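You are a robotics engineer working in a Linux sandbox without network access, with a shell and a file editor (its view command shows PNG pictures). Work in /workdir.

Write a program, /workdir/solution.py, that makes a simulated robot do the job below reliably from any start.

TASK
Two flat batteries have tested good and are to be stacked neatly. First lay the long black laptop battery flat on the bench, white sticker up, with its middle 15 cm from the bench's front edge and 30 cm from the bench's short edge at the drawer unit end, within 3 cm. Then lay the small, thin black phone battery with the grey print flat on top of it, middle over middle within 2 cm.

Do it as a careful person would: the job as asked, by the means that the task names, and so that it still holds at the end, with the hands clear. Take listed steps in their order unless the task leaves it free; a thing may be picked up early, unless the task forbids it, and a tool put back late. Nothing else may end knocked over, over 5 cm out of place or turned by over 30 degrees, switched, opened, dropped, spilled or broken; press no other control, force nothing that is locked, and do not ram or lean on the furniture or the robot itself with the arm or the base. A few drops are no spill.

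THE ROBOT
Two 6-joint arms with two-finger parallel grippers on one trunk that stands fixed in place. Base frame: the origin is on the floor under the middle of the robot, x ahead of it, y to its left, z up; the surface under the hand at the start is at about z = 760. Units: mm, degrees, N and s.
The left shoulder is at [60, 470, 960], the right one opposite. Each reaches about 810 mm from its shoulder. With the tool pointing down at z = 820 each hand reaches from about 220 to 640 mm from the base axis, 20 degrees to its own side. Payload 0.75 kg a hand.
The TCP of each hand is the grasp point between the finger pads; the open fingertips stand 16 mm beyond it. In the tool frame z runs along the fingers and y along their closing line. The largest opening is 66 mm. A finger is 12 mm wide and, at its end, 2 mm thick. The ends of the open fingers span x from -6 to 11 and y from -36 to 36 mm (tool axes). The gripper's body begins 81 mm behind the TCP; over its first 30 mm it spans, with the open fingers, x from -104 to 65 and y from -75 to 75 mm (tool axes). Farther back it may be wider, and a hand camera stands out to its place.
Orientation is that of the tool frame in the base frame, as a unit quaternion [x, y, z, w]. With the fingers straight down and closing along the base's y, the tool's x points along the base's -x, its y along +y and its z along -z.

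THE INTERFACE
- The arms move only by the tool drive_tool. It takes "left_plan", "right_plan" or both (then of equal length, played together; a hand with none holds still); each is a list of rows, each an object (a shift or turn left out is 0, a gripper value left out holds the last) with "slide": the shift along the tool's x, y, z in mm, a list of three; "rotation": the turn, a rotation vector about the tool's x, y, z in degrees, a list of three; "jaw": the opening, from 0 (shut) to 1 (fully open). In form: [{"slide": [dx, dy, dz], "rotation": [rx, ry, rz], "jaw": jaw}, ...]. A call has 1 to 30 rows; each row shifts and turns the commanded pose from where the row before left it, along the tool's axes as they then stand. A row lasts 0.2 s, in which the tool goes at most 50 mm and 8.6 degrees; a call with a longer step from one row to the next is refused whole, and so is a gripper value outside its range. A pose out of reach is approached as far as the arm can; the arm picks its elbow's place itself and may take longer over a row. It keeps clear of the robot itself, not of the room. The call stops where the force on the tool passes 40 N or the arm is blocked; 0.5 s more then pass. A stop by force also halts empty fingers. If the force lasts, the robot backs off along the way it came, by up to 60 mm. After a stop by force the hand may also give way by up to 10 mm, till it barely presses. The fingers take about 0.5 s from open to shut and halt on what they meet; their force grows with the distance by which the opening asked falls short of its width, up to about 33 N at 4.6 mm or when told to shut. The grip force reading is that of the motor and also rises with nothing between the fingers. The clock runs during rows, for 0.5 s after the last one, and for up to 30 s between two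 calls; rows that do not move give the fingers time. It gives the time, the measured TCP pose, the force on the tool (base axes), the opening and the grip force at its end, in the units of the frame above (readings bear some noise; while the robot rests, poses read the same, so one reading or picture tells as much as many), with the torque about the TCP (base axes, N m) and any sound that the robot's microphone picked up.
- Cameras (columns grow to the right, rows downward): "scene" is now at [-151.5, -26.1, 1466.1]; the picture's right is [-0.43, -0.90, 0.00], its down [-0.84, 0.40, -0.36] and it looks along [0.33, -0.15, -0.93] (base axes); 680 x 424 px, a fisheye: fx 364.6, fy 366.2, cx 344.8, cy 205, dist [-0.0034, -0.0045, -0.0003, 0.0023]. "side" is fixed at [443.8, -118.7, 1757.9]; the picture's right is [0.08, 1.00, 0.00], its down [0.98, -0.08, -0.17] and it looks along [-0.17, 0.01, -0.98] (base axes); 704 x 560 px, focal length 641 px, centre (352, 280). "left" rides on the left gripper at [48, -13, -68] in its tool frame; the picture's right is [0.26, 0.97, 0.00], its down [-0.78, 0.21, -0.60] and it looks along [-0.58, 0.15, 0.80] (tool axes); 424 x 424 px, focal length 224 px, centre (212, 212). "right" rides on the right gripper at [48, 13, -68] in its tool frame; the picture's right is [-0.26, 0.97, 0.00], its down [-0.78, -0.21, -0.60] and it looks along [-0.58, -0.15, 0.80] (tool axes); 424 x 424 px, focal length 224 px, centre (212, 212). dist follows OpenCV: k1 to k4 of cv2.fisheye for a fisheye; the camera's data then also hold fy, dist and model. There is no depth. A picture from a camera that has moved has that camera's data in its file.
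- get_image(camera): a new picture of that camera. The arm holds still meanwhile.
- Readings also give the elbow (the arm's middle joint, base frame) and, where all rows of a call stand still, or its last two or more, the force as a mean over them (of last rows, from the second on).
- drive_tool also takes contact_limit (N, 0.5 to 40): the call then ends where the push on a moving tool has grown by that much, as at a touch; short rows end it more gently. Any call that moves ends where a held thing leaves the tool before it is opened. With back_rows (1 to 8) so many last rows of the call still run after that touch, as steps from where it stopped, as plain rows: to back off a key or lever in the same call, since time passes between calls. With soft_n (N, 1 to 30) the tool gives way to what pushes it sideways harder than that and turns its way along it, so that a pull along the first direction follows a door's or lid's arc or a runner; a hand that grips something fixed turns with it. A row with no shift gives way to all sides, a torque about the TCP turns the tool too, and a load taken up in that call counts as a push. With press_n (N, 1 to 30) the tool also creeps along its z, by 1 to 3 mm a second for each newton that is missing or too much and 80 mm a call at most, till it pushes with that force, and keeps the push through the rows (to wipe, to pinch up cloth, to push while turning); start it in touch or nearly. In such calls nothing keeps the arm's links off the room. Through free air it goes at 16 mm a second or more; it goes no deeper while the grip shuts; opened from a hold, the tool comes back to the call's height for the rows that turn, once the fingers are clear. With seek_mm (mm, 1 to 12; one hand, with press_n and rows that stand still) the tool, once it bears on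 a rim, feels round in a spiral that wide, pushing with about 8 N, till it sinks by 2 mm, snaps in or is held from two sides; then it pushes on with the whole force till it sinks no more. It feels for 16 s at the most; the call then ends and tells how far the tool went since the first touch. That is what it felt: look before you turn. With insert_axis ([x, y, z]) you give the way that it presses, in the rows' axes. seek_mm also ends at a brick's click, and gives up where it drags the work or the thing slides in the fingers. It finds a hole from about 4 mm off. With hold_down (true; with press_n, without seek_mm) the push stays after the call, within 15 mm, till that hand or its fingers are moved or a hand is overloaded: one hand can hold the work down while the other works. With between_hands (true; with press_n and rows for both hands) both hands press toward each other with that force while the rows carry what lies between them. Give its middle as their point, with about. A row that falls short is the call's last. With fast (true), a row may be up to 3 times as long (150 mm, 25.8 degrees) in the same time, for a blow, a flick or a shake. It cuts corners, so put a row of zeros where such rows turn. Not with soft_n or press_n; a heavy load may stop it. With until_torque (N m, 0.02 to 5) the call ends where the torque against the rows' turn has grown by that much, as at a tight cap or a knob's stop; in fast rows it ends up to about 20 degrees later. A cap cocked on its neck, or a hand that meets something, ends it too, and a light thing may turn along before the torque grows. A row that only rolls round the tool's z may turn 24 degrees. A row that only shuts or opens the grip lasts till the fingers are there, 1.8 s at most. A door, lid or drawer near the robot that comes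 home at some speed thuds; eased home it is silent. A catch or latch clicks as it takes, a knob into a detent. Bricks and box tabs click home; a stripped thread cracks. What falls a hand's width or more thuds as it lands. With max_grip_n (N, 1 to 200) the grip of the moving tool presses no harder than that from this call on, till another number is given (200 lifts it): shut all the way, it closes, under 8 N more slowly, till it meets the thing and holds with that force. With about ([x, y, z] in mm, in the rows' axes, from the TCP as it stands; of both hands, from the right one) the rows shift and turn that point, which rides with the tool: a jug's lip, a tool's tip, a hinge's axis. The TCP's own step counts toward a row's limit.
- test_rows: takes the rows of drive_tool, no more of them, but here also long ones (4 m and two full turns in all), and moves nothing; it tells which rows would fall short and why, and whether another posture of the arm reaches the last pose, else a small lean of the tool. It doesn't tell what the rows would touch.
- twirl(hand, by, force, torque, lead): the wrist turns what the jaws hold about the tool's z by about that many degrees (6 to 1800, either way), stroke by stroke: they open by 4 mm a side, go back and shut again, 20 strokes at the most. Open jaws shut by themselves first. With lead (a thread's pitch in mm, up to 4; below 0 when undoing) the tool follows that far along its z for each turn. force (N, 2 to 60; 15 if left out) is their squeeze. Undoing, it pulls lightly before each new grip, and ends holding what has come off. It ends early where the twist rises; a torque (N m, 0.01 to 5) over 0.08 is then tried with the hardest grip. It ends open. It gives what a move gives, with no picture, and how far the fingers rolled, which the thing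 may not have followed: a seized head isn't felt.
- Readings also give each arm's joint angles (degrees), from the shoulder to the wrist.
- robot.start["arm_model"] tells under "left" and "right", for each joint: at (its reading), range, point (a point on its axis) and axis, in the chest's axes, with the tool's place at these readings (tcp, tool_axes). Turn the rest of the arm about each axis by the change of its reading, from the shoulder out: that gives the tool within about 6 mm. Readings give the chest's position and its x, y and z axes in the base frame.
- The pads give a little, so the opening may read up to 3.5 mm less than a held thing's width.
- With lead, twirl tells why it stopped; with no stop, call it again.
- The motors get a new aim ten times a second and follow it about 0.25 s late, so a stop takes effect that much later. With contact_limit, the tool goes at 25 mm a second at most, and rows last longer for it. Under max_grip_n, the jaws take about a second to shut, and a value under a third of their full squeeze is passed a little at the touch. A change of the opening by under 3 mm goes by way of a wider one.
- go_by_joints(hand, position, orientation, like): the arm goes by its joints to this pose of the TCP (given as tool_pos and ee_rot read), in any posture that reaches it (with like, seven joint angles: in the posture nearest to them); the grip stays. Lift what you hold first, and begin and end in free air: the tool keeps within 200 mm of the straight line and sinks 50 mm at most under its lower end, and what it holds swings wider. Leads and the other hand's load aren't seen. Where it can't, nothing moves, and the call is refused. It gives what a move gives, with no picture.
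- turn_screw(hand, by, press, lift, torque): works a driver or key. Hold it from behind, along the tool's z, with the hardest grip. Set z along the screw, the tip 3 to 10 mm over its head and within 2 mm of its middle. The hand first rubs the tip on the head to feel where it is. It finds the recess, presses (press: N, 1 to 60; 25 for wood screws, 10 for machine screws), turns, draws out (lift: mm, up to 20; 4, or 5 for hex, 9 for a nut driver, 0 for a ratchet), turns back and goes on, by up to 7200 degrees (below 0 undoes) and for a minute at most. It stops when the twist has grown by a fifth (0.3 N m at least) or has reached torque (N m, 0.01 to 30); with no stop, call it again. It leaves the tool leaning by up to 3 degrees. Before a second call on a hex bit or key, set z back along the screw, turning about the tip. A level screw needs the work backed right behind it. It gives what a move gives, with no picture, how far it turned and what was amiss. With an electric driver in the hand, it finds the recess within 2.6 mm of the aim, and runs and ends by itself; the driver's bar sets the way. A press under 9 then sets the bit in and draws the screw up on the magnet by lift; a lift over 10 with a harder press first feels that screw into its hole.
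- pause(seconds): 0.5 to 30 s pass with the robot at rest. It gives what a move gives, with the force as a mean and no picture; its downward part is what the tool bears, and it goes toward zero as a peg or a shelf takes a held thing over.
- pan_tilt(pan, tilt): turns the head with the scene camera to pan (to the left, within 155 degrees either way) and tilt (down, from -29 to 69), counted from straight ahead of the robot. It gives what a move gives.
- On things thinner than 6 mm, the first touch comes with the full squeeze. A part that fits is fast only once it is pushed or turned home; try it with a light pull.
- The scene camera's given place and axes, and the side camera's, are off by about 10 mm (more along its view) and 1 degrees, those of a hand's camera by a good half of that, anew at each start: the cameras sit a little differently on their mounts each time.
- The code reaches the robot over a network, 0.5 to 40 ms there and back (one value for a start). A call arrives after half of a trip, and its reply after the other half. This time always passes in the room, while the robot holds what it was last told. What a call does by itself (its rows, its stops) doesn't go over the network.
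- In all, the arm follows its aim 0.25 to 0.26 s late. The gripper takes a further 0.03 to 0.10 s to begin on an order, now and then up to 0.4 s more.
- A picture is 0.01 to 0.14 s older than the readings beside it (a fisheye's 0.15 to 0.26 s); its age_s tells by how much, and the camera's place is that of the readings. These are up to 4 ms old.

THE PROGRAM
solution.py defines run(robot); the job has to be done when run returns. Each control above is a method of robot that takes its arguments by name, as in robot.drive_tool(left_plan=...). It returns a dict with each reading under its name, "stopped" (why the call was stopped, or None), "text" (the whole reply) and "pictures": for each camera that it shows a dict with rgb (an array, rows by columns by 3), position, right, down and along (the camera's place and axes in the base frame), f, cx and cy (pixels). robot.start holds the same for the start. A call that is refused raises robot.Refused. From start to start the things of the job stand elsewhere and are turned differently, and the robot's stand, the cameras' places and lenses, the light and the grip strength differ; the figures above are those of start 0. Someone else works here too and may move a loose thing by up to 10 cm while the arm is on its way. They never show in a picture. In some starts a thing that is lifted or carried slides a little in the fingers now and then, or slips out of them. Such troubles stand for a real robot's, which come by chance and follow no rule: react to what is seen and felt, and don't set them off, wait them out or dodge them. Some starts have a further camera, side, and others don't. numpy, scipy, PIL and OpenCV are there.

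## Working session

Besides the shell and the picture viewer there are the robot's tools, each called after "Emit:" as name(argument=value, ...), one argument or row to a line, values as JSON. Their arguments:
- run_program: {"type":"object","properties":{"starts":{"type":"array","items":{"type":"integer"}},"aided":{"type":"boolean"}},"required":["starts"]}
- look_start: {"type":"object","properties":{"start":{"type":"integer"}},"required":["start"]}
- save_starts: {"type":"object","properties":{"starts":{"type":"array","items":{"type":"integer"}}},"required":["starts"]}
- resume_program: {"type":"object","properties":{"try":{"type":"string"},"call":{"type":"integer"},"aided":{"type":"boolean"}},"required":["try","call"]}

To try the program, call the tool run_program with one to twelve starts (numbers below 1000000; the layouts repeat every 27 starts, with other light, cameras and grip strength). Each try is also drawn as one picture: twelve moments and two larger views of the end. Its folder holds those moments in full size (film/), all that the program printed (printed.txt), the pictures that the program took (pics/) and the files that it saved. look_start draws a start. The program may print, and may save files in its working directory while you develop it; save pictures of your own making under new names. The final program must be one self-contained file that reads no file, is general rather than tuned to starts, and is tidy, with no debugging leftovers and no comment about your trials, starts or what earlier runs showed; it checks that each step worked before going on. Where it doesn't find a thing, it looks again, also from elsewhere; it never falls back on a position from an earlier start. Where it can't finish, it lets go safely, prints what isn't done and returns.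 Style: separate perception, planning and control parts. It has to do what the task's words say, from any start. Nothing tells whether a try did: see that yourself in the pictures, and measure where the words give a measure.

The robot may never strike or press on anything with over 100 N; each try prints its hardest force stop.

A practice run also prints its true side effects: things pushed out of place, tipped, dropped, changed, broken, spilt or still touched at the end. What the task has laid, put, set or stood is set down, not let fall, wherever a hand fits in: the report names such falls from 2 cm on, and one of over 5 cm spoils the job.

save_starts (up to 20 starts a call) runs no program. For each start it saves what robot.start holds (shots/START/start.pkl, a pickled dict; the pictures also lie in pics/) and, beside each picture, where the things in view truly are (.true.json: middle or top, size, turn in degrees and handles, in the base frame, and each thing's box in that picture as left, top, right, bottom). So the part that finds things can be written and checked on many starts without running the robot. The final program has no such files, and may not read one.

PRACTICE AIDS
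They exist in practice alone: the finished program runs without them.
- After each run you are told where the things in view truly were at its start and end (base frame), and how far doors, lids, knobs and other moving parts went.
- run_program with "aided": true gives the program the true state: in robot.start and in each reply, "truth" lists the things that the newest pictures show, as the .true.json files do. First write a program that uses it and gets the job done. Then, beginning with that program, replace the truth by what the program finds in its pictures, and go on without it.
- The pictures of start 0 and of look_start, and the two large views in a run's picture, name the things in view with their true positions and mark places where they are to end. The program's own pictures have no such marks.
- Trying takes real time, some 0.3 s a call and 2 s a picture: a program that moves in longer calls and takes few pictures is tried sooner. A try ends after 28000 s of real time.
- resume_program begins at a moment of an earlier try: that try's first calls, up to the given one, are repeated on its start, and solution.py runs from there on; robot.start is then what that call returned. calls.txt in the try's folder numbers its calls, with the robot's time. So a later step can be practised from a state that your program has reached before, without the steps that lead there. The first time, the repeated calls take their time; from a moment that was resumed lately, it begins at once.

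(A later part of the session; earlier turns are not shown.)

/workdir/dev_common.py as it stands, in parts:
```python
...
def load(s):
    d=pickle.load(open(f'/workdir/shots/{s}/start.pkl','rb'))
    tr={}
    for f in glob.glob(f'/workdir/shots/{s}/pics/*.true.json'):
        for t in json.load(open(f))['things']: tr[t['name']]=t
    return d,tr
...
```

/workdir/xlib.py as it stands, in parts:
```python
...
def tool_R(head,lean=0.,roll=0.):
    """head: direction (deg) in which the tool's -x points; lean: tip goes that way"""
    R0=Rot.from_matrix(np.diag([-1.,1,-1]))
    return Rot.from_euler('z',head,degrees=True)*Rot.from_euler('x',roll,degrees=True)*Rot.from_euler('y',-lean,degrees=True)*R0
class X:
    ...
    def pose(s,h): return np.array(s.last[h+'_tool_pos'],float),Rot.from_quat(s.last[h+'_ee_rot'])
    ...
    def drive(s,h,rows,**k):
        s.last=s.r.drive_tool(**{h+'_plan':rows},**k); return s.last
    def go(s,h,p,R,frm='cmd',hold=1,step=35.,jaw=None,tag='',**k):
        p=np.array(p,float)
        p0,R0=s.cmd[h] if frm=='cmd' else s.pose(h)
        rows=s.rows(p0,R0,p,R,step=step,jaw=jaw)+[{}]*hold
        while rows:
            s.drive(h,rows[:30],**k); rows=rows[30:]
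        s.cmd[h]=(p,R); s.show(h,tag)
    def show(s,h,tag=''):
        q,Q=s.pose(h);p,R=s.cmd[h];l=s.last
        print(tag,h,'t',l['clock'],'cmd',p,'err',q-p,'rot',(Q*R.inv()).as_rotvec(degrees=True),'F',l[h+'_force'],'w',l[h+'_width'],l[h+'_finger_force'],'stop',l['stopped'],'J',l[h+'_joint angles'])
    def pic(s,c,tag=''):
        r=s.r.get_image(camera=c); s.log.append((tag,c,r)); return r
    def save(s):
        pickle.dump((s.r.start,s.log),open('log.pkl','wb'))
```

```bash
cd /workdir; ls runs/004_start4 runs/004_start4/pics; head -c 3800 runs/004_start4/printed.txt; cat runs/004_start4/calls.txt | head -5; python3 -c "
from PIL import Image
import glob
fs=sorted(glob.glob('runs/004_start4/pics/*scene.png'))[-1:],sorted(glob.glob('runs/004_start4/pics/*side.png'))[-1:]
a=Image.open(fs[0][0]).resize((1360,848),Image.BICUBIC);b=Image.open(fs[1][0])
S=Image.new('RGB',(2064,848));S.paste(a,(0,0));S.paste(b,(1360,0));S.save('viz/a.png')"
```

```text
runs/004_start4:
calls.txt
film
film.png
log.pkl
pics
printed.txt
solution.py

runs/004_start4/pics:
000_left.json
000_left.png
000_right.json
000_right.png
000_scene.json
000_scene.png
000_side.json
000_side.png
016_right.json
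016_right.png
021_scene.json
021_scene.png
022_side.json
022_side.png
<class 'list'> ['laptop battery', 'bench end', 'phone battery', 'print key', 'second network plug']
clock: 0.8
left_tool_pos: [398.3, 125.0, 947.2]
left_ee_rot: [0.0, 1.0, 0.005, -0.007]
left_force: [-10.4, 10.6, -5.1]
left_mean force: [-7.92, 8.09, -3.87]
left_wrist_torque: [-0.22, -0.36, -0.02]
left_width: 66.1
left_finger_force: 0.1
left_joint angles: [45.5, 27.4, 0.0, 72.5, 0.2, 81.0, 45.4]
left_elbow: [194.0, 334.1, 1198.8]
right_tool_pos: [377.7, -178.8, 977.2]
right_ee_rot: [-0.001, 1.0, -0.004, -0.003]
right_force: [-4.0, -2.9, -3.1]
right_mean force: [-2.16, -2.81, -2.1]
right_wrist_torque: [0.3, -0.24, 0.02]
right_width: 66.1
right_finger_force: 0.0
right_joint angles: [42.5, 15.7, 0.0, 85.0, 0.0, 79.9, 42.4]
right_elbow: [162.0, -375.9, 1233.1]
right joints allow a turn about the tool's z of: [130.0, -210.0]
chest position: [-0.1, -0.0, 959.8]
chest axes: [[1.0, 0.0, 0.0], [0.0, 1.0, 0.0], [0.0, 0.0, 1.0]]
head pan, tilt: [11.3, 50.1]
['stopped', 'text', 'clock', 'left_tool_pos', 'left_ee_rot', 'left_force', 'left_mean force', 'left_wrist_torque', 'left_width', 'left_finger_force', 'left_joint angles', 'left_elbow', 'right_tool_pos', 'right_ee_rot', 'right_force', 'right_mean force', 'right_wrist_torque', 'right_width', 'right_finger_force', 'right_joint angles', 'right_elbow', "right joints allow a turn about the tool's z of", 'chest position', 'chest axes', 'head pan, tilt', 'truth', 'pictures'] []
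zero right t 0.8 cmd [ 377.7 -178.8  977.1] err [0.  0.  0.1] rot [0. 0. 0.] F [-4.0, -2.9, -3.1] w 66.1 0.0 stop None J [42.5, 15.7, 0.0, 85.0, 0.0, 79.9, 42.4]
zero right t 1.5 cmd [ 377.7 -178.8  977.1] err [0.  0.  0.2] rot [0. 0. 0.] F [-3.3, -4.2, -2.7] w 66.1 0.0 stop None J [42.5, 15.7, 0.0, 85.0, 0.0, 80.0, 42.4]
zero right t 2.2 cmd [ 377.7 -178.8  977.1] err [0.  0.1 0.2] rot [0. 0. 0.] F [-3.6, -3.3, -2.8] w 66.1 0.1 stop None J [42.5, 15.7, 0.0, 85.0, 0.0, 80.0, 42.4]
up right t 3.3 cmd [ 377.7 -178.8 1027.1] err [-0.7  0.9 -9.8] rot [-1.   1.1 -0. ] F [0.0, -1.6, -8.2] w 66.1 0.0 stop None J [42.7, 15.7, 0.0, 77.3, 0.0, 89.1, 42.5]
down right t 4.4 cmd [ 377.7 -178.8  977.1] err [-0.1  2.1  3.2] rot [0. 0. 0.] F [5.0, 3.8, 5.8] w 66.1 0.0 stop None J [42.7, 15.7, 0.0, 84.4, 0.0, 80.4, 42.6]
down3 right t 5.4 cmd [ 377.7 -178.8  974.1] err [-0.8  1.5  3.2] rot [0. 0. 0.] F [5.3, 3.3, 5.0] w 66.1 0.0 stop None J [42.7, 15.7, 0.0, 85.0, 0.0, 79.9, 42.6]
down6 right t 6.3 cmd [ 377.7 -178.8  971.1] err [-1.1  1.2  3.8] rot [0. 0. 0.] F [3.9, 6.0, 4.3] w 66.1 0.0 stop None J [42.7, 15.7, 0.0, 85.5, 0.0, 79.3, 42.6]
up3 right t 7.2 cmd [ 377.7 -178.8  974.1] err [-0.3  0.5  0.7] rot [0. 0. 0.] F [-4.5, -2.8, -2.6] w 66.1 0.1 stop None J [42.6, 15.7, 0.0, 85.5, 0.0, 79.3, 42.5]
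up0 right t 8.1 cmd [ 377.7 -178.8  977.1] err [-0.8  0.1 -1. ] rot [-0.1  0.1 -0. ] F [-9.4, -6.9, -5.2] w 66.1 0.1 stop None J [42.6, 15.7, 0.0, 85.2, 0.0, 79.9, 42.5]
y3 right t 9.1 cmd [ 377.7 -175.8  977.1] err [ 0.2 -1.5  1.5] rot [ 0.1  0.  -0. ] F [-10.4, -10.1, -4.4] w 66.1 0.0 stop None J [42.7, 15.7, 0.0, 84.7, 0.0, 80.0, 42.5]
y6 right t 10.0 cmd [ 377.7 -172.8  977.1] err [ 1.2 -1.9  2.8] rot [ 0.2 -0.2  0. ] F [-11.6, -10.5, -4.5] w 66.1 0.0 stop None J [42.8, 16.0, 0.0, 84.0, 0.0, 80.2, 42.7]
y3 right t 10.9 cmd [ 377.7 -175.8  977.1] err [1.2 1.1 2.8] rot [ 0.2 -0.2  0. ] F [1.5, 0.9, 1.3] w 66.1 0.0 stop None J [42.8, 16.0, 0.0, 84.0, 0.0, 80.2, 42.7]
y0 right t 11.8 cmd [ 377.7 -178.8  977.1] err [0.9 2.3 1.1] rot [0. 0. 0.] F [5.6, 5.4, 3.1] w 66.1 0.0 stop None J [42.7, 16.0, 0.0, 84.3, 0.0, 80.2, 42.6]
taken
['stopped', 'text', 'taken', 'truth', 'pictures'] ['right']
park left t 15.5 cmd [ 260.  620. 1050.] err [-4.8 -1.  -3.7] rot [-0.9 -0.5  0.1] F [-6.9, -6.7, -8.3] w 66.1 0.0 stop None J [-38.2, -21.3, 0.0, 114.2, 1.0,1 0.8 s drive_tool
2 1.5 s drive_tool
3 2.2 s drive_tool
4 3.3 s drive_tool
5 4.4 s drive_tool
```

View /workdir/viz/a.png

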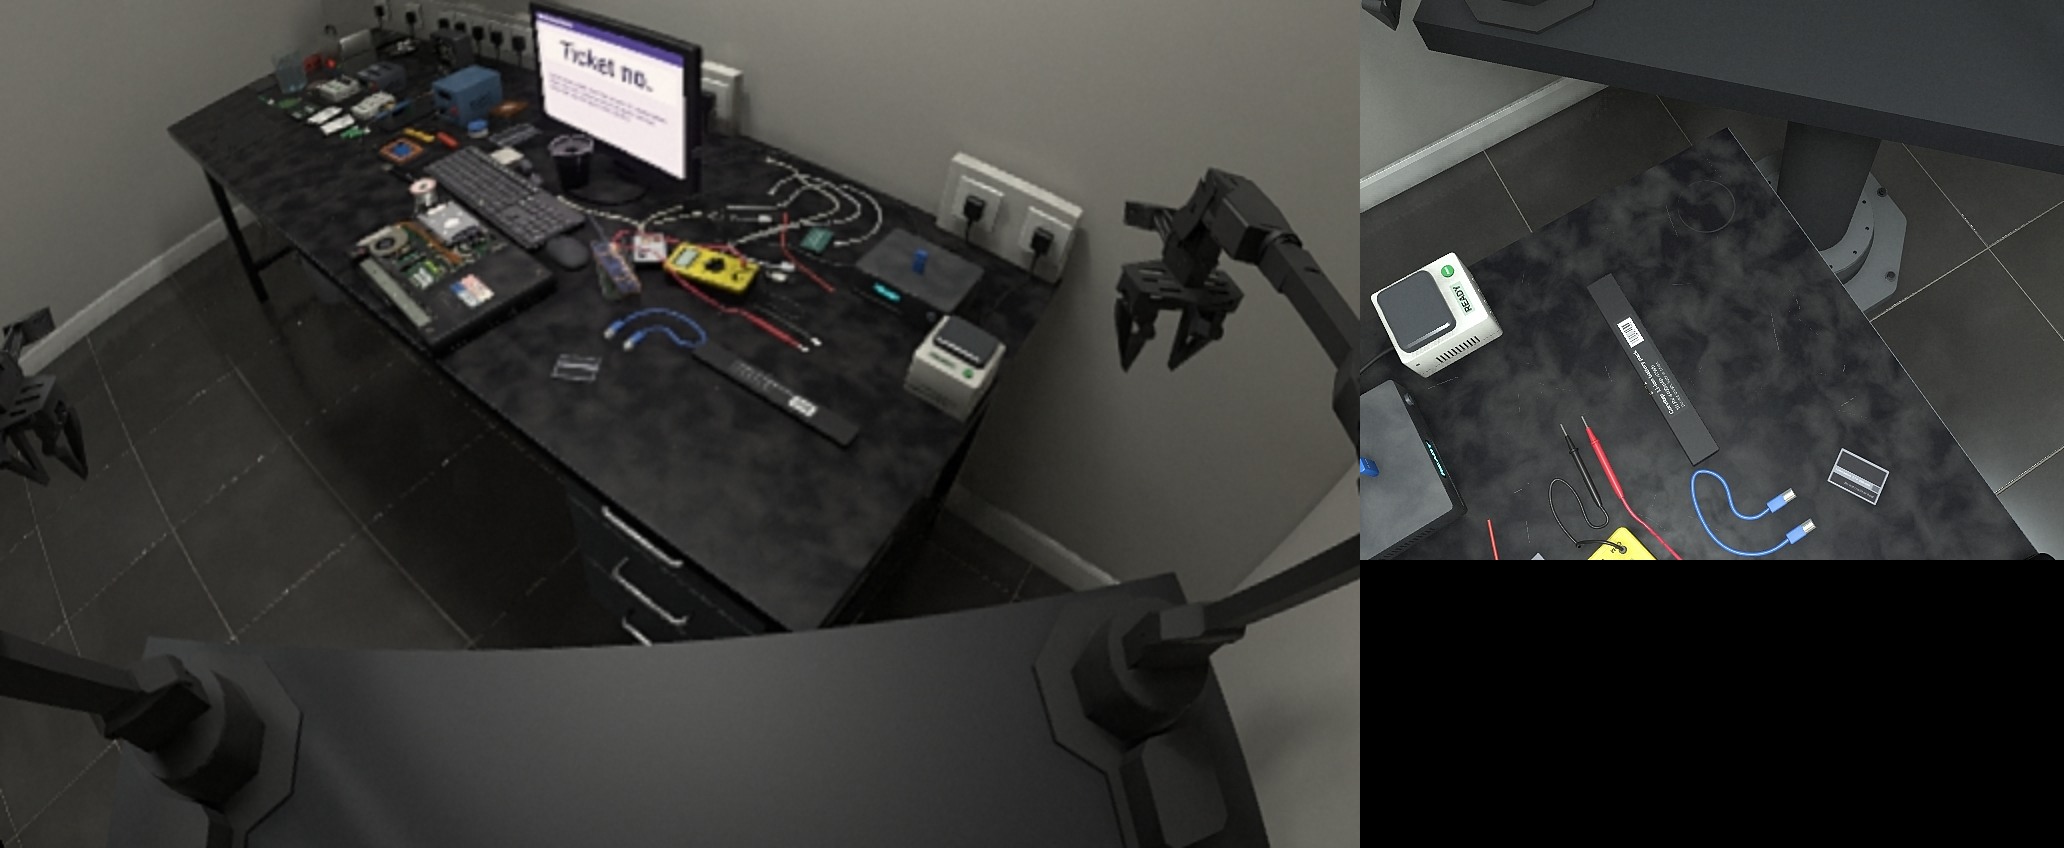

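```bash
cd /workdir; cat > e2.py <<'EOF'
TIP=np.array([0,0,16.])
def run(robot):
    x=X(robot)
    T={t['name']:t for t in robot.start['truth']}
    L=np.array(T['laptop battery']['centre']);P=np.array(T['phone battery']['centre'])
    far=abs(T['laptop battery']['yaw']+135)<1
    x.go('left',[300,500,1050],tool_R(0),tag='park')
    x.go('right',[330,-480,1050],tool_R(0),tag='park')
    robot.pan_tilt(pan=-5,tilt=50)
    x.pic('scene','parked'); x.pic('side','parked')
    # survey
    for p,hd,ln in [([330,-250,1050],20,0),([330,-200,1050],45,-20),([330,-150,1000],45,-20),([400,-250,1050],100,-15),([420,-200,1030],135,0),([380,-250,1050],-45,-20),([330,-150,1080],0,-20)]:
        x.go('right',p,tool_R(hd,ln),tag='survey'); r=x.pic('right','survey'); x.log[-1]=x.log[-1]+(x.last,)
    hd=T['laptop battery']['yaw']+180; R=tool_R(hd,12)
    def at(c,h,R): return np.array([c[0],c[1],760+h])-R.apply(TIP)
    for h in [150,100,60,35]:
        x.go('right',at(L,h,R),R,tag=f'L{h}'); x.pic('right',f'L{h}'); x.log[-1]=x.log[-1]+(x.last,)
    for h in [20,12,8,4,0,-4,-8,-12]:
        x.go('right',at(L,h,R),R,tag=f'L{h}')
    x.pic('right',f'Ltouch'); x.log[-1]=x.log[-1]+(x.last,)
    x.go('right',at(L,4,R),R,tag=f'up')
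    x.drive('right',[{'jaw':0}]); x.show('right','shut')
    x.pic('right',f'Lshut'); x.log[-1]=x.log[-1]+(x.last,)
    x.go('right',at(L,35,R),R,tag=f'lift',step=10)
    r=x.pic('right',f'Llift'); x.log[-1]=x.log[-1]+(x.last,)
    print([t for t in x.pic('side')['truth'] if 'battery' in t['name']])
    x.go('right',at(L,-10,R),R,tag=f'down',step=5,contact_limit=8)
    print(x.last['text'])
    x.cmd['right']=x.pose('right')
    x.drive('right',[{'jaw':1}]); x.show('right','open')
    x.go('right',at(L,150,R),R,tag=f'away')
    x.go('right',[330,-480,1050],tool_R(0),tag='park')
    hd=T['phone battery']['yaw']; rad=np.degrees(np.arctan2(P[1]-470,P[0]-60))
    hd=(hd-rad+90)%180-90+rad; R=tool_R(hd,30)
    x.go('left',at(P,200,R),R,tag='over')
    for h in [150,100,60,35,20]:
        x.go('left',at(P,h,R),R,tag=f'P{h}'); x.pic('left',f'P{h}'); x.log[-1]=x.log[-1]+(x.last,)
    for h in [12,8,4,0,-4,-8,-12]:
        x.go('left',at(P,h,R),R,tag=f'P{h}')
    x.pic('left',f'Ptouch'); x.log[-1]=x.log[-1]+(x.last,)
    x.go('left',at(P,-3,R),R,tag=f'up')
    x.drive('left',[{'jaw':0}]); x.show('left','shut')
    x.pic('left',f'Pshut'); x.log[-1]=x.log[-1]+(x.last,)
    x.go('left',at(P,35,R),R,tag=f'lift',step=10)
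    x.pic('left',f'Plift'); x.log[-1]=x.log[-1]+(x.last,)
    print([t for t in x.pic('side')['truth'] if 'battery' in t['name']])
    x.go('left',at(P,-3,R),R,tag=f'down',step=5)
    x.drive('left',[{'jaw':1}]); x.show('left','open')
    x.go('left',at(P,150,R),R,tag=f'away')
    for j in [1,.65,.3,0]:
        x.drive('left',[{'jaw':j},{},{}]); x.pic('left',f'jaw{j}'); x.log[-1]=x.log[-1]+(x.last,)
    x.save()
EOF
sed -i "s/,'J',l\[h+'_joint angles'\])/)/" xlib.py; cat xlib.py e2.py > solution.py
```

```text
(no output)
```

Emit:
run_program(
  starts=[0,7],
  aided=true,
)

```text
start 0: the program ran to its end; ended at 75 s after 82 calls; force stops 0; side effects: none; picture: runs/005_start0/film.png
truly, at the start (base frame, mm): laptop battery middle [469.0, -196.0, 768.0], turned -90.0 degrees; bench end top [400.0, -140.0, 760.0], turned -90.0 degrees; phone battery middle [284.0, 92.0, 762.0], turned 122.0 degrees; print key middle [617.0, -390.0, 831.0], slid to -0.0 (shut 0.0, open 2.0); second network plug middle [417.0, 40.0, 765.0], turned -90.0 degrees; first network plug middle [417.0, 80.0, 765.0], turned -90.0 degrees; red test probe middle [569.0, -115.0, 765.0], turned -93.0 degrees; blue patch lead middle [477.0, 23.0, 763.0]; label printer middle [655.0, -362.0, 802.0], turned -90.0 degrees; black test probe middle [595.0, -120.0, 765.0], turned -93.0 degrees; blue memory bundle middle [506.0, 161.0, 785.0], turned -114.0 degrees; green memory bundle middle [520.0, 185.0, 770.0], turned -126.0 degrees; clear memory tray middle [522.0, 183.0, 768.0], turned -126.0 degrees; black test lead middle [625.0, -62.0, 774.0]; cable test key middle [562.0, 156.0, 785.0], slid to -0.0 (shut 0.0, open 2.0); red test lead middle [588.0, 104.0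, 788.0]
truly, at the end (base frame, mm): laptop battery middle [469.0, -196.0, 768.0], turned -90.0 degrees; bench end top [400.0, -140.0, 760.0], turned -90.0 degrees; phone battery middle [282.0, 91.0, 762.0], turned 123.0 degrees; first network plug middle [417.0, 80.0, 765.0], turned -90.0 degrees; second network plug middle [417.0, 40.0, 765.0], turned -90.0 degrees; blue patch lead middle [477.0, 23.0, 763.0]; blue memory bundle middle [506.0, 161.0, 785.0], turned -114.0 degrees; green memory bundle middle [520.0, 185.0, 770.0], turned -126.0 degrees; clear memory tray middle [522.0, 183.0, 768.0], turned -126.0 degrees; computer mouse middle [499.0, 272.0, 774.0], turned -102.0 degrees; cable test key middle [562.0, 156.0, 785.0], slid to -0.0 (shut 0.0, open 2.0); mouse main button middle [492.0, 301.0, 779.0], slid to -0.0 (shut 0.0, open 1.0); mouse wheel middle [504.0, 297.0, 776.0], turned to 0.0 degrees (shut 0.0, open 360.0); laptop middle [333.0, 416.0, 780.0], turned -96.0 degrees; red test lead middle [588.0, 104.0, 788.0]; memory module middle [304.0, 409.0, 786.0], turned -96.0 degrees
truly, parts that move: print key slides from 0 (shut) to 2 (open) mm: -0 at the start, -0 to -0 on the way, -0 at the end; cable test key slides from 0 (shut) to 2 (open) mm: -0 at the start, -0 to -0 on the way, -0 at the end; laptop fan wheel turns from 0 (shut) to 360 (open) degrees: 0 at the start, 0 to 0 on the way, 0 at the end; laptop lid turns from 0 (shut) to 130 (open) degrees: -0 at the start, -0 to -0 on the way, -0 at the end; second control key slides from 0 (shut) to 3 (open) mm: -0 at the start, -0 to -0 on the way, -0 at the end; left arrow key slides from 0 (shut) to 3 (open) mm: -0 at the start, -0 to -0 on the way, -0 at the end; function key slides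 from 0 (shut) to 3 (open) mm: -0 at the start, -0 to -0 on the way, -0 at the end; down arrow key slides from 0 (shut) to 3 (open) mm: -0 at the start, -0 to -0 on the way, -0 at the end
op None
P150 left t 49.7 cmd [279.8  98.8 923.9] err [ 1.8 -1.9  7.5] rot [-0.5 -0.3  0.2] F [2.3, -0.8, 7.0] w 66.0 0.0 stop None
P100 left t 50.8 cmd [279.8  98.8 873.9] err [ 2.  -3.   6.6] rot [-0.7 -0.3  0.3] F [1.8, -2.9, 5.8] w 66.0 0.0 stop None
P60 left t 52.0 cmd [279.8  98.8 833.9] err [ 1.4 -2.2  6.7] rot [-0.7 -0.5  0.2] F [2.4, -2.0, 6.1] w 66.0 0.1 stop None
P35 left t 52.9 cmd [279.8  98.8 808.9] err [ 0.8 -2.2  6.2] rot [-0.7 -0.5  0.1] F [0.4, -3.5, 6.7] w 66.0 0.1 stop None
P20 left t 53.9 cmd [279.8  98.8 793.9] err [ 0.9 -2.6  7.5] rot [-0.7 -0.4  0.1] F [0.8, -3.1, 6.6] w 66.0 0.1 stop None
P12 left t 54.8 cmd [279.8  98.8 785.9] err [ 0.  -2.4  6.3] rot [-0.5 -0.2  0.2] F [-1.2, -1.0, 4.9] w 66.0 0.1 stop None
P8 left t 55.8 cmd [279.8  98.8 781.9] err [-0.1 -2.3  7.2] rot [-0.6 -0.2 -0.1] F [-3.4, -1.0, 4.7] w 66.0 0.0 stop None
P4 left t 56.7 cmd [279.8  98.8 777.9] err [-0.8 -0.6  4.6] rot [-0.2  0.   0. ] F [-4.2, 3.3, 5.4] w 66.0 0.0 stop None
P0 left t 57.6 cmd [279.8  98.8 773.9] err [-0.8  0.2  4.8] rot [-0.   0.2 -0.3] F [-3.6, 5.8, 6.0] w 66.0 0.1 stop None
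P-4 left t 59.0 cmd [279.8  98.8 769.9] err [-0.5 -0.1  8. ] rot [-0.2  0.3  0.1] F [-8.8, 12.9, 14.9] w 66.0 0.1 stop None
P-8 left t 59.7 cmd [279.8  98.8 765.9] err [-0.4 -0.2 12. ] rot [-0.2  0.3  0.1] F [-8.1, 12.1, 13.4] w 66.0 0.1 stop None
P-12 left t 60.6 cmd [279.8  98.8 761.9] err [ 0.3 -0.6 16.2] rot [-0.4  0.5  0.6] F [-15.0, 21.0, 22.8] w 65.8 0.1 stop None
up left t 61.6 cmd [279.8  98.8 770.9] err [ 0.5 -0.6  7.3] rot [-0.2  0.2  0.2] F [-2.9, 3.1, 4.6] w 65.8 0.1 stop None
shut left t 63.0 cmd [279.8  98.8 770.9] err [ 0.9 -0.5  7.2] rot [-0.1  0.1  0.3] F [-0.5, 4.1, 2.4] w 41.6 33.0 stop None
lift left t 64.6 cmd [279.8  98.8 808.9] err [-2.1  3.3 -5.4] rot [1.4 0.9 0.4] F [0.7, -2.1, -10.3] w 41.6 33.0 stop None
[{'name': 'laptop battery', 'centre': [469.0, -196.0, 768.0], 'size': [262.0, 37.0, 16.0], 'yaw': -90.0, 'tilt': 0, 'foot_top_z': [760.0, 776.0]}, {'name': 'phone battery', 'centre': [279.0, 95.0, 787.0], 'size': [61.0, 43.0, 5.0], 'yaw': 123.0, 'tilt': 1, 'foot_top_z': [784.0, 790.0]}]
down left t 66.9 cmd [279.8  98.8 770.9] err [-0.1  0.   8. ] rot [0.3 0.4 0. ] F [-4.1, 7.2, 7.0] w 41.6 32.9 stop None
open left t 68.3 cmd [279.8  98.8 770.9] err [-0.1  0.   8. ] rot [0.3 0.5 0.2] F [-1.4, -0.8, 1.7] w 65.6 0.1 stop None
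away left t 70.0 cmd [279.8  98.8 923.9] err [ 0.1  1.3 -5.6] rot [1.4 0.8 0.3] F [0.7, 0.9, -10.9] w 65.6 0.2 stop None

start 7: the program ran to its end; ended at 79 s after 82 calls; force stops 0; side effects: none; picture: runs/005_start7/film.png
truly, at the start (base frame, mm): laptop battery middle [566.0, -184.0, 768.0], turned -135.0 degrees; bench end top [537.0, -99.0, 760.0], turned -135.0 degrees; phone battery middle [614.0, 123.0, 762.0], turned -30.0 degrees; print key middle [514.0, -429.0, 831.0], slid to -0.0 (shut 0.0, open 2.0); label printer middle [561.0, -436.0, 802.0], turned -135.0 degrees
truly, at the end (base frame, mm): laptop battery middle [566.0, -184.0, 768.0], turned -135.0 degrees; bench end top [537.0, -99.0, 760.0], turned -135.0 degrees; phone battery middle [610.0, 119.0, 762.0], turned -30.0 degrees; first network plug middle [705.0, 45.0, 765.0], turned -135.0 degrees; second network plug middle [677.0, 16.0, 765.0], turned -135.0 degrees; blue patch lead middle [707.0, -38.0, 763.0]; blue memory bundle middle [825.0, 39.0, 785.0], turned -159.0 degrees; print key middle [514.0, -429.0, 831.0], slid to -0.0 (shut 0.0, open 2.0); green memory bundle middle [852.0, 46.0, 770.0], turned -171.0 degrees; clear memory tray middle [852.0, 43.0, 768.0], turned -171.0 degrees; cable test key middle [861.0, -4.0, 785.0], slid to -0.0 (shut 0.0, open 2.0); computer mouse middle [899.0, 123.0, 774.0], turned -147.0 degrees; red test lead middle [842.0, -59.0, 788.0]; meter dial middle [808.0, -117.0, 800.0], turned to -60.0 degrees (shut -60.0, open 60.0); black banana plug middle [771.0, -144.0, 795.0], turned 149.0 degrees; mouse main button middle [914.0, 148.0, 779.0], slid to -0.0 (shut 0.0, open 1.0)
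truly, parts that move: print key slides from 0 (shut) to 2 (open) mm: -0 at the start, -0 to -0 on the way, -0 at the end; computer power button slides from 0 (shut) to 2 (open) mm: -0 at the start, -0 to -0 on the way, -0 at the end; meter dial turns from -60 (shut) to 60 (open) degrees: -60 at the start, -60 to -60 on the way, -60 at the end; top drawer slides from 0 (shut) to 400 (open) mm: 0 at the start, 0 to 0 on the way, 0 at the end; cable test key slides from 0 (shut) to 2 (open) mm: -0 at the start, -0 to -0 on the way, -0 at the end; mouse main button slides from 0 (shut) to 1 (open) mm: -0 at the start, -0 to -0 on the way, -0 at the end
.6 cmd [607.1 127.  923.9] err [ 0.2 -1.7  2.1] rot [-0.5  0.4  0.1] F [6.4, -3.3, 7.1] w 66.0 0.1 stop None
P100 left t 53.8 cmd [607.1 127.  873.9] err [ 1.9 -3.2  0.2] rot [-0.5  0.4  0.1] F [6.7, -3.2, 7.1] w 66.0 0.0 stop None
P60 left t 55.0 cmd [607.1 127.  833.9] err [ 2.2 -3.9 -0.1] rot [-0.5  0.4 -0.1] F [5.9, -3.6, 5.9] w 66.0 0.0 stop None
P35 left t 55.9 cmd [607.1 127.  808.9] err [ 1.2 -3.2 -2.3] rot [-0.4  0.5  0.1] F [4.3, -1.7, 5.2] w 66.0 0.1 stop None
P20 left t 56.9 cmd [607.1 127.  793.9] err [ 1.1 -3.3 -0.8] rot [-0.4  0.4  0.1] F [5.6, -2.4, 5.0] w 66.0 0.1 stop None
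P12 left t 57.9 cmd [607.1 127.  785.9] err [ 0.6 -3.4  0. ] rot [-0.4  0.4  0.1] F [6.8, -2.9, 4.7] w 66.0 0.1 stop None
P8 left t 58.9 cmd [607.1 127.  781.9] err [-0.2 -3.1  0.5] rot [-0.6  0.3  0.2] F [4.2, -1.9, 4.5] w 66.0 0.0 stop None
P4 left t 59.8 cmd [607.1 127.  777.9] err [ 0.2 -3.4  1.6] rot [-0.6  0.3  0.2] F [3.6, -1.6, 8.1] w 66.0 0.1 stop None
P0 left t 60.8 cmd [607.1 127.  773.9] err [ 0.4 -3.6  5.4] rot [-0.6  0.1  0.1] F [7.5, -3.8, 12.6] w 65.5 0.1 stop None
P-4 left t 61.7 cmd [607.1 127.  769.9] err [ 0.6 -3.8  9.5] rot [-0.6 -0.1 -0.1] F [0.8, -0.2, 14.1] w 65.8 0.1 stop None
P-8 left t 62.7 cmd [607.1 127.  765.9] err [ 0.9 -4.2 13.4] rot [-0.8 -0.4 -0.1] F [-7.0, 6.0, 16.9] w 65.8 0.0 stop None
P-12 left t 63.6 cmd [607.1 127.  761.9] err [ 1.8 -5.1 17.1] rot [-1.  -0.6 -0.2] F [-11.1, 8.6, 19.8] w 65.8 0.0 stop None
up left t 64.6 cmd [607.1 127.  770.9] err [ 1.8 -5.   8.2] rot [-1.  -0.6 -0.2] F [5.5, -2.6, 12.4] w 65.8 0.0 stop None
shut left t 66.1 cmd [607.1 127.  770.9] err [ -3.2 -12.6   7.9] rot [-1.7 -0.4 -0.5] F [11.8, -11.2, 10.6] w 41.9 25.2 stop None
lift left t 67.6 cmd [607.1 127.  808.9] err [ -7.2   0.3 -28.7] rot [0.3 2.2 0.2] F [18.9, -13.0, -10.1] w 41.9 25.3 stop None
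[{'name': 'laptop battery', 'centre': [566.0, -184.0, 768.0], 'size': [262.0, 37.0, 16.0], 'yaw': -135.0, 'tilt': 0, 'foot_top_z': [760.0, 776.0]}, {'name': 'phone battery', 'centre': [602.0, 124.0, 763.0], 'size': [61.0, 43.0, 5.0], 'yaw': -30.0, 'tilt': 2, 'foot_top_z': [760.0, 767.0]}]
down left t 70.1 cmd [607.1 127.  770.9] err [-0.2 -3.4  8.2] rot [-1.1 -0.3  0.1] F [-5.5, 4.5, 11.3] w 41.9 24.8 stop None
open left t 71.9 cmd [607.1 127.  770.9] err [ 0.1 -2.7  8.5] rot [-1.4 -0.2  0.4] F [-2.3, 1.6, 0.2] w 66.0 0.1 stop None
away left t 73.6 cmd [607.1 127.  923.9] err [ -4.7   1.9 -35.3] rot [ 1.1  3.  -0.1] F [-4.0, 2.6, -8.8] w 66.0 0.1 stop None
```

```bash
cd /workdir; cat >> dev_common.py <<'EOF'
from PIL import Image, ImageDraw
def sheet(ims,fn,cols=4,labels=None,gain=1.0,scale=1.0):
    out=[]
    for a in ims:
        a=np.asarray(a)
        if a.ndim==2: a=np.dstack([a]*3)
        a=(255*(np.clip(a,0,255)/255.)**(1/gain)).astype(np.uint8)
        im=Image.fromarray(a)
        if scale!=1: im=im.resize((int(im.width*scale),int(im.height*scale)),Image.BICUBIC)
        out.append(im)
    w=max(i.width for i in out);h=max(i.height for i in out)
    S=Image.new('RGB',(w*cols,h*((len(out)+cols-1)//cols)))
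    for i,im in enumerate(out):
        S.paste(im,(w*(i%cols),h*(i//cols)))
        if labels: ImageDraw.Draw(S).text((w*(i%cols)+3,h*(i//cols)+3),str(labels[i]),fill=(255,255,0))
    S.save(fn)
def runlog(r):
    return pickle.load(open(glob.glob(f'/workdir/runs/{r}*/log.pkl')[0],'rb'))
EOF
python3 -c "
from dev_common import *
st,log=runlog('005_start0')
E=[e for e in log if e[1]=='right']
sheet([e[2]['pictures']['right']['rgb'] for e in E],'viz/a.png',5,[e[0] for e in E],1.3,0.9)
E=[e for e in log if e[1]=='left']
sheet([e[2]['pictures']['left']['rgb'] for e in E],'viz/b.png',4,[e[0] for e in E],1.3)
"; grep -E "^(L|up|shut|lift|down|open|away)" runs/005_start0/printed.txt | grep right | cut -c1-130;  grep -A1 -iE "^stopped|touch" runs/005_start0/printed.txt | head; grep -E "^(L|up|shut|lift|down|open|away)" runs/005_start7/printed.txt | grep right | cut -c1-130; grep "^\[" runs/005_start*/printed.txt | cut -c1-200
```

```text
L150 right t 20.6 cmd [ 469.  -199.3  925.7] err [-64.5 -17.8 104.8] rot [ -2.1 -23.  112.2] F [3.0, 2.4, -2.5] w 66.0 0.0 stop No
L100 right t 21.8 cmd [ 469.  -199.3  875.7] err [-54.4  -3.7 122.4] rot [ -3.1 -24.8 112. ] F [1.5, 1.8, 7.1] w 66.0 0.1 stop Non
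L60 right t 23.0 cmd [ 469.  -199.3  835.7] err [-45.8   8.4 125.5] rot [ -3.2 -24.7 112.1] F [1.8, 1.5, 6.9] w 66.0 0.0 stop None
L35 right t 23.9 cmd [ 469.  -199.3  810.7] err [-40.   15.3 127.1] rot [ -3.1 -24.5 111.8] F [0.9, 0.6, 5.0] w 66.0 0.1 stop None
L20 right t 24.9 cmd [ 469.  -199.3  795.7] err [-37.1  19.9 128.3] rot [ -3.  -24.6 111.8] F [2.0, 2.7, 6.7] w 66.0 0.0 stop None
L12 right t 25.8 cmd [ 469.  -199.3  787.7] err [-35.7  22.2 128.1] rot [ -3.1 -24.5 111.8] F [-0.1, 1.2, 6.0] w 66.0 0.1 stop Non
L8 right t 26.7 cmd [ 469.  -199.3  783.7] err [-35.1  23.5 127.8] rot [ -3.1 -24.5 111.8] F [2.2, 2.4, 5.4] w 66.0 0.1 stop None
L4 right t 27.7 cmd [ 469.  -199.3  779.7] err [-34.4  24.3 129. ] rot [ -3.1 -24.5 111.8] F [-1.2, 0.3, 4.6] w 66.0 0.2 stop None
L0 right t 28.6 cmd [ 469.  -199.3  775.7] err [-33.4  25.1 129.6] rot [ -3.2 -24.6 111.7] F [1.6, 0.9, 6.5] w 66.0 0.0 stop None
L-4 right t 29.5 cmd [ 469.  -199.3  771.7] err [-32.6  25.7 129.1] rot [ -3.2 -24.4 111.7] F [-0.1, 0.2, 6.0] w 66.0 0.0 stop Non
L-8 right t 30.4 cmd [ 469.  -199.3  767.7] err [-32.7  27.2 129. ] rot [ -3.2 -24.2 111.9] F [-4.3, -2.4, 5.3] w 66.0 0.1 stop No
L-12 right t 31.4 cmd [ 469.  -199.3  763.7] err [-32.3  27.7 128.4] rot [ -3.1 -24.2 111.9] F [-6.7, -3.6, 2.7] w 66.0 0.0 stop N
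up right t 32.3 cmd [ 469.  -199.3  779.7] err [-36.4  25.4 112.3] rot [ -2.4 -22.7 112.1] F [10.5, 10.3, -4.6] w 66.0 0.1 stop No
shut right t 33.4 cmd [ 469.  -199.3  779.7] err [-36.9  25.  112.2] rot [ -2.4 -22.7 112.1] F [13.0, 11.6, -2.4] w 0.0 22.9 stop 
lift right t 35.0 cmd [ 469.  -199.3  810.7] err [-42.7  17.5 109.7] rot [ -2.1 -22.8 112.1] F [9.3, 8.1, -4.6] w 0.0 22.4 stop No
down right t 36.8 cmd [ 469.  -199.3  765.7] err [-37.2  21.  148.3] rot [ -2.9 -24.1 111.8] F [4.1, 3.0, -2.2] w 0.0 22.7 stop st
open right t 38.0 cmd [ 431.8 -178.3  914. ] err [-0.7 -0.6  0. ] rot [-0.2  0.3  0.1] F [-1.5, -0.1, -3.5] w 66.0 0.0 stop None
away right t 42.1 cmd [ 469.  -199.3  925.7] err [-2.1 -0.5  7.2] rot [ 0.2 -0.2  0.5] F [-16.7, -8.2, -2.9] w 66.0 0.1 stop None
stopped in row 6 (right hand): the force on the tool changed by as much as was asked; the commanded pose now lies on the row's line, as far along as the tool got
open right t 38.0 cmd [ 431.8 -178.3  914. ] err [-0.7 -0.6  0. ] rot [-0.2  0.3  0.1] F [-1.5, -0.1, -3.5] w 66.0 0.0 stop None
L150 right t 21.3 cmd [ 563.6 -186.4  925.7] err [-161.4  -29.4  103.9] rot [-12.1 -24.6 158.7] F [15.4, 9.9, 2.2] w 66.0 0.0 stop
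L100 right t 22.5 cmd [ 563.6 -186.4  875.7] err [-154.   -15.7  123.1] rot [-14.  -26.3 158.4] F [2.1, 0.2, 7.1] w 66.0 0.1 stop 
L60 right t 23.7 cmd [ 563.6 -186.4  835.7] err [-145.    -4.1  124.1] rot [-14.  -25.9 158.3] F [-1.3, -2.5, 4.7] w 66.0 0.0 stop
L35 right t 24.7 cmd [ 563.6 -186.4  810.7] err [-139.9    4.1  126.9] rot [-14.1 -26.1 158.3] F [2.1, 0.8, 6.5] w 66.0 0.1 stop N
L20 right t 25.6 cmd [ 563.6 -186.4  795.7] err [-137.5    7.9  126.8] rot [-13.8 -25.6 158.4] F [-4.9, -4.3, 2.8] w 66.0 0.1 stop
L12 right t 26.6 cmd [ 563.6 -186.4  787.7] err [-135.8    9.8  126.4] rot [-13.6 -25.5 158.4] F [-6.4, -5.3, 3.6] w 66.0 0.1 stop
L8 right t 27.6 cmd [ 563.6 -186.4  783.7] err [-133.5   12.4  128.5] rot [-14.6 -26.1 158.3] F [3.0, 1.2, 6.9] w 66.0 0.1 stop No
L4 right t 28.5 cmd [ 563.6 -186.4  779.7] err [-132.9   12.6  127.7] rot [-14.4 -25.9 158.4] F [-1.4, -2.2, 4.2] w 66.0 0.1 stop 
L0 right t 29.4 cmd [ 563.6 -186.4  775.7] err [-131.9   13.5  129. ] rot [-14.7 -26.  158.2] F [2.7, -0.3, 5.9] w 66.0 0.0 stop N
L-4 right t 30.4 cmd [ 563.6 -186.4  771.7] err [-131.4   14.1  129.5] rot [-14.6 -26.1 158.3] F [1.7, 0.6, 6.9] w 66.0 0.1 stop N
L-8 right t 31.3 cmd [ 563.6 -186.4  767.7] err [-131.8   15.4  129.3] rot [-14.6 -25.8 158.4] F [0.9, 0.1, 5.8] w 66.0 0.0 stop N
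L-12 right t 32.3 cmd [ 563.6 -186.4  763.7] err [-130.6   15.8  128. ] rot [-14.5 -25.7 158.3] F [-1.9, -1.0, 5.3] w 66.0 0.0 sto
up right t 33.3 cmd [ 563.6 -186.4  779.7] err [-134.2   12.   110.7] rot [-13.1 -24.4 158.5] F [13.2, 10.2, -2.6] w 66.0 0.0 stop
shut right t 34.4 cmd [ 563.6 -186.4  779.7] err [-134.6   11.9  110.7] rot [-12.9 -24.3 158.5] F [12.5, 10.3, -3.1] w 0.0 18.9 st
lift right t 36.0 cmd [ 563.6 -186.4  810.7] err [-141.1    4.1  106.8] rot [-12.7 -24.4 158.6] F [14.6, 10.9, -3.7] w 0.0 18.7 st
down right t 38.1 cmd [ 563.6 -186.4  765.7] err [-136.8    7.6  140.9] rot [-13.2 -24.8 158.4] F [-3.6, -2.3, -4.3] w 0.0 19.3 st
open right t 39.3 cmd [ 426.8 -178.8  906.6] err [-0.9 -0.4  0.4] rot [-0.2  0.2  0.1] F [-3.5, -1.5, -4.3] w 65.8 0.1 stop None
away right t 44.6 cmd [ 563.6 -186.4  925.7] err [-1.7  1.4  8.5] rot [ 0.5 -0.4  1. ] F [-24.1, -12.1, -4.7] w 65.8 0.1 stop None
runs/005_start0/printed.txt:[{'name': 'laptop battery', 'centre': [469.0, -196.0, 768.0], 'size': [262.0, 37.0, 16.0], 'yaw': -90.0, 'tilt': 0, 'foot_top_z': [760.0, 776.0]}, {'name': 'phone battery',
runs/005_start0/printed.txt:[{'name': 'laptop battery', 'centre': [469.0, -196.0, 768.0], 'size': [262.0, 37.0, 16.0], 'yaw': -90.0, 'tilt': 0, 'foot_top_z': [760.0, 776.0]}, {'name': 'phone battery',
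runs/005_start7/printed.txt:[{'name': 'laptop battery', 'centre': [566.0, -184.0, 768.0], 'size': [262.0, 37.0, 16.0], 'yaw': -135.0, 'tilt': 0, 'foot_top_z': [760.0, 776.0]}, {'name': 'phone battery'
runs/005_start7/printed.txt:[{'name': 'laptop battery', 'centre': [566.0, -184.0, 768.0], 'size': [262.0, 37.0, 16.0], 'yaw': -135.0, 'tilt': 0, 'foot_top_z': [760.0, 776.0]}, {'name': 'phone battery'
```

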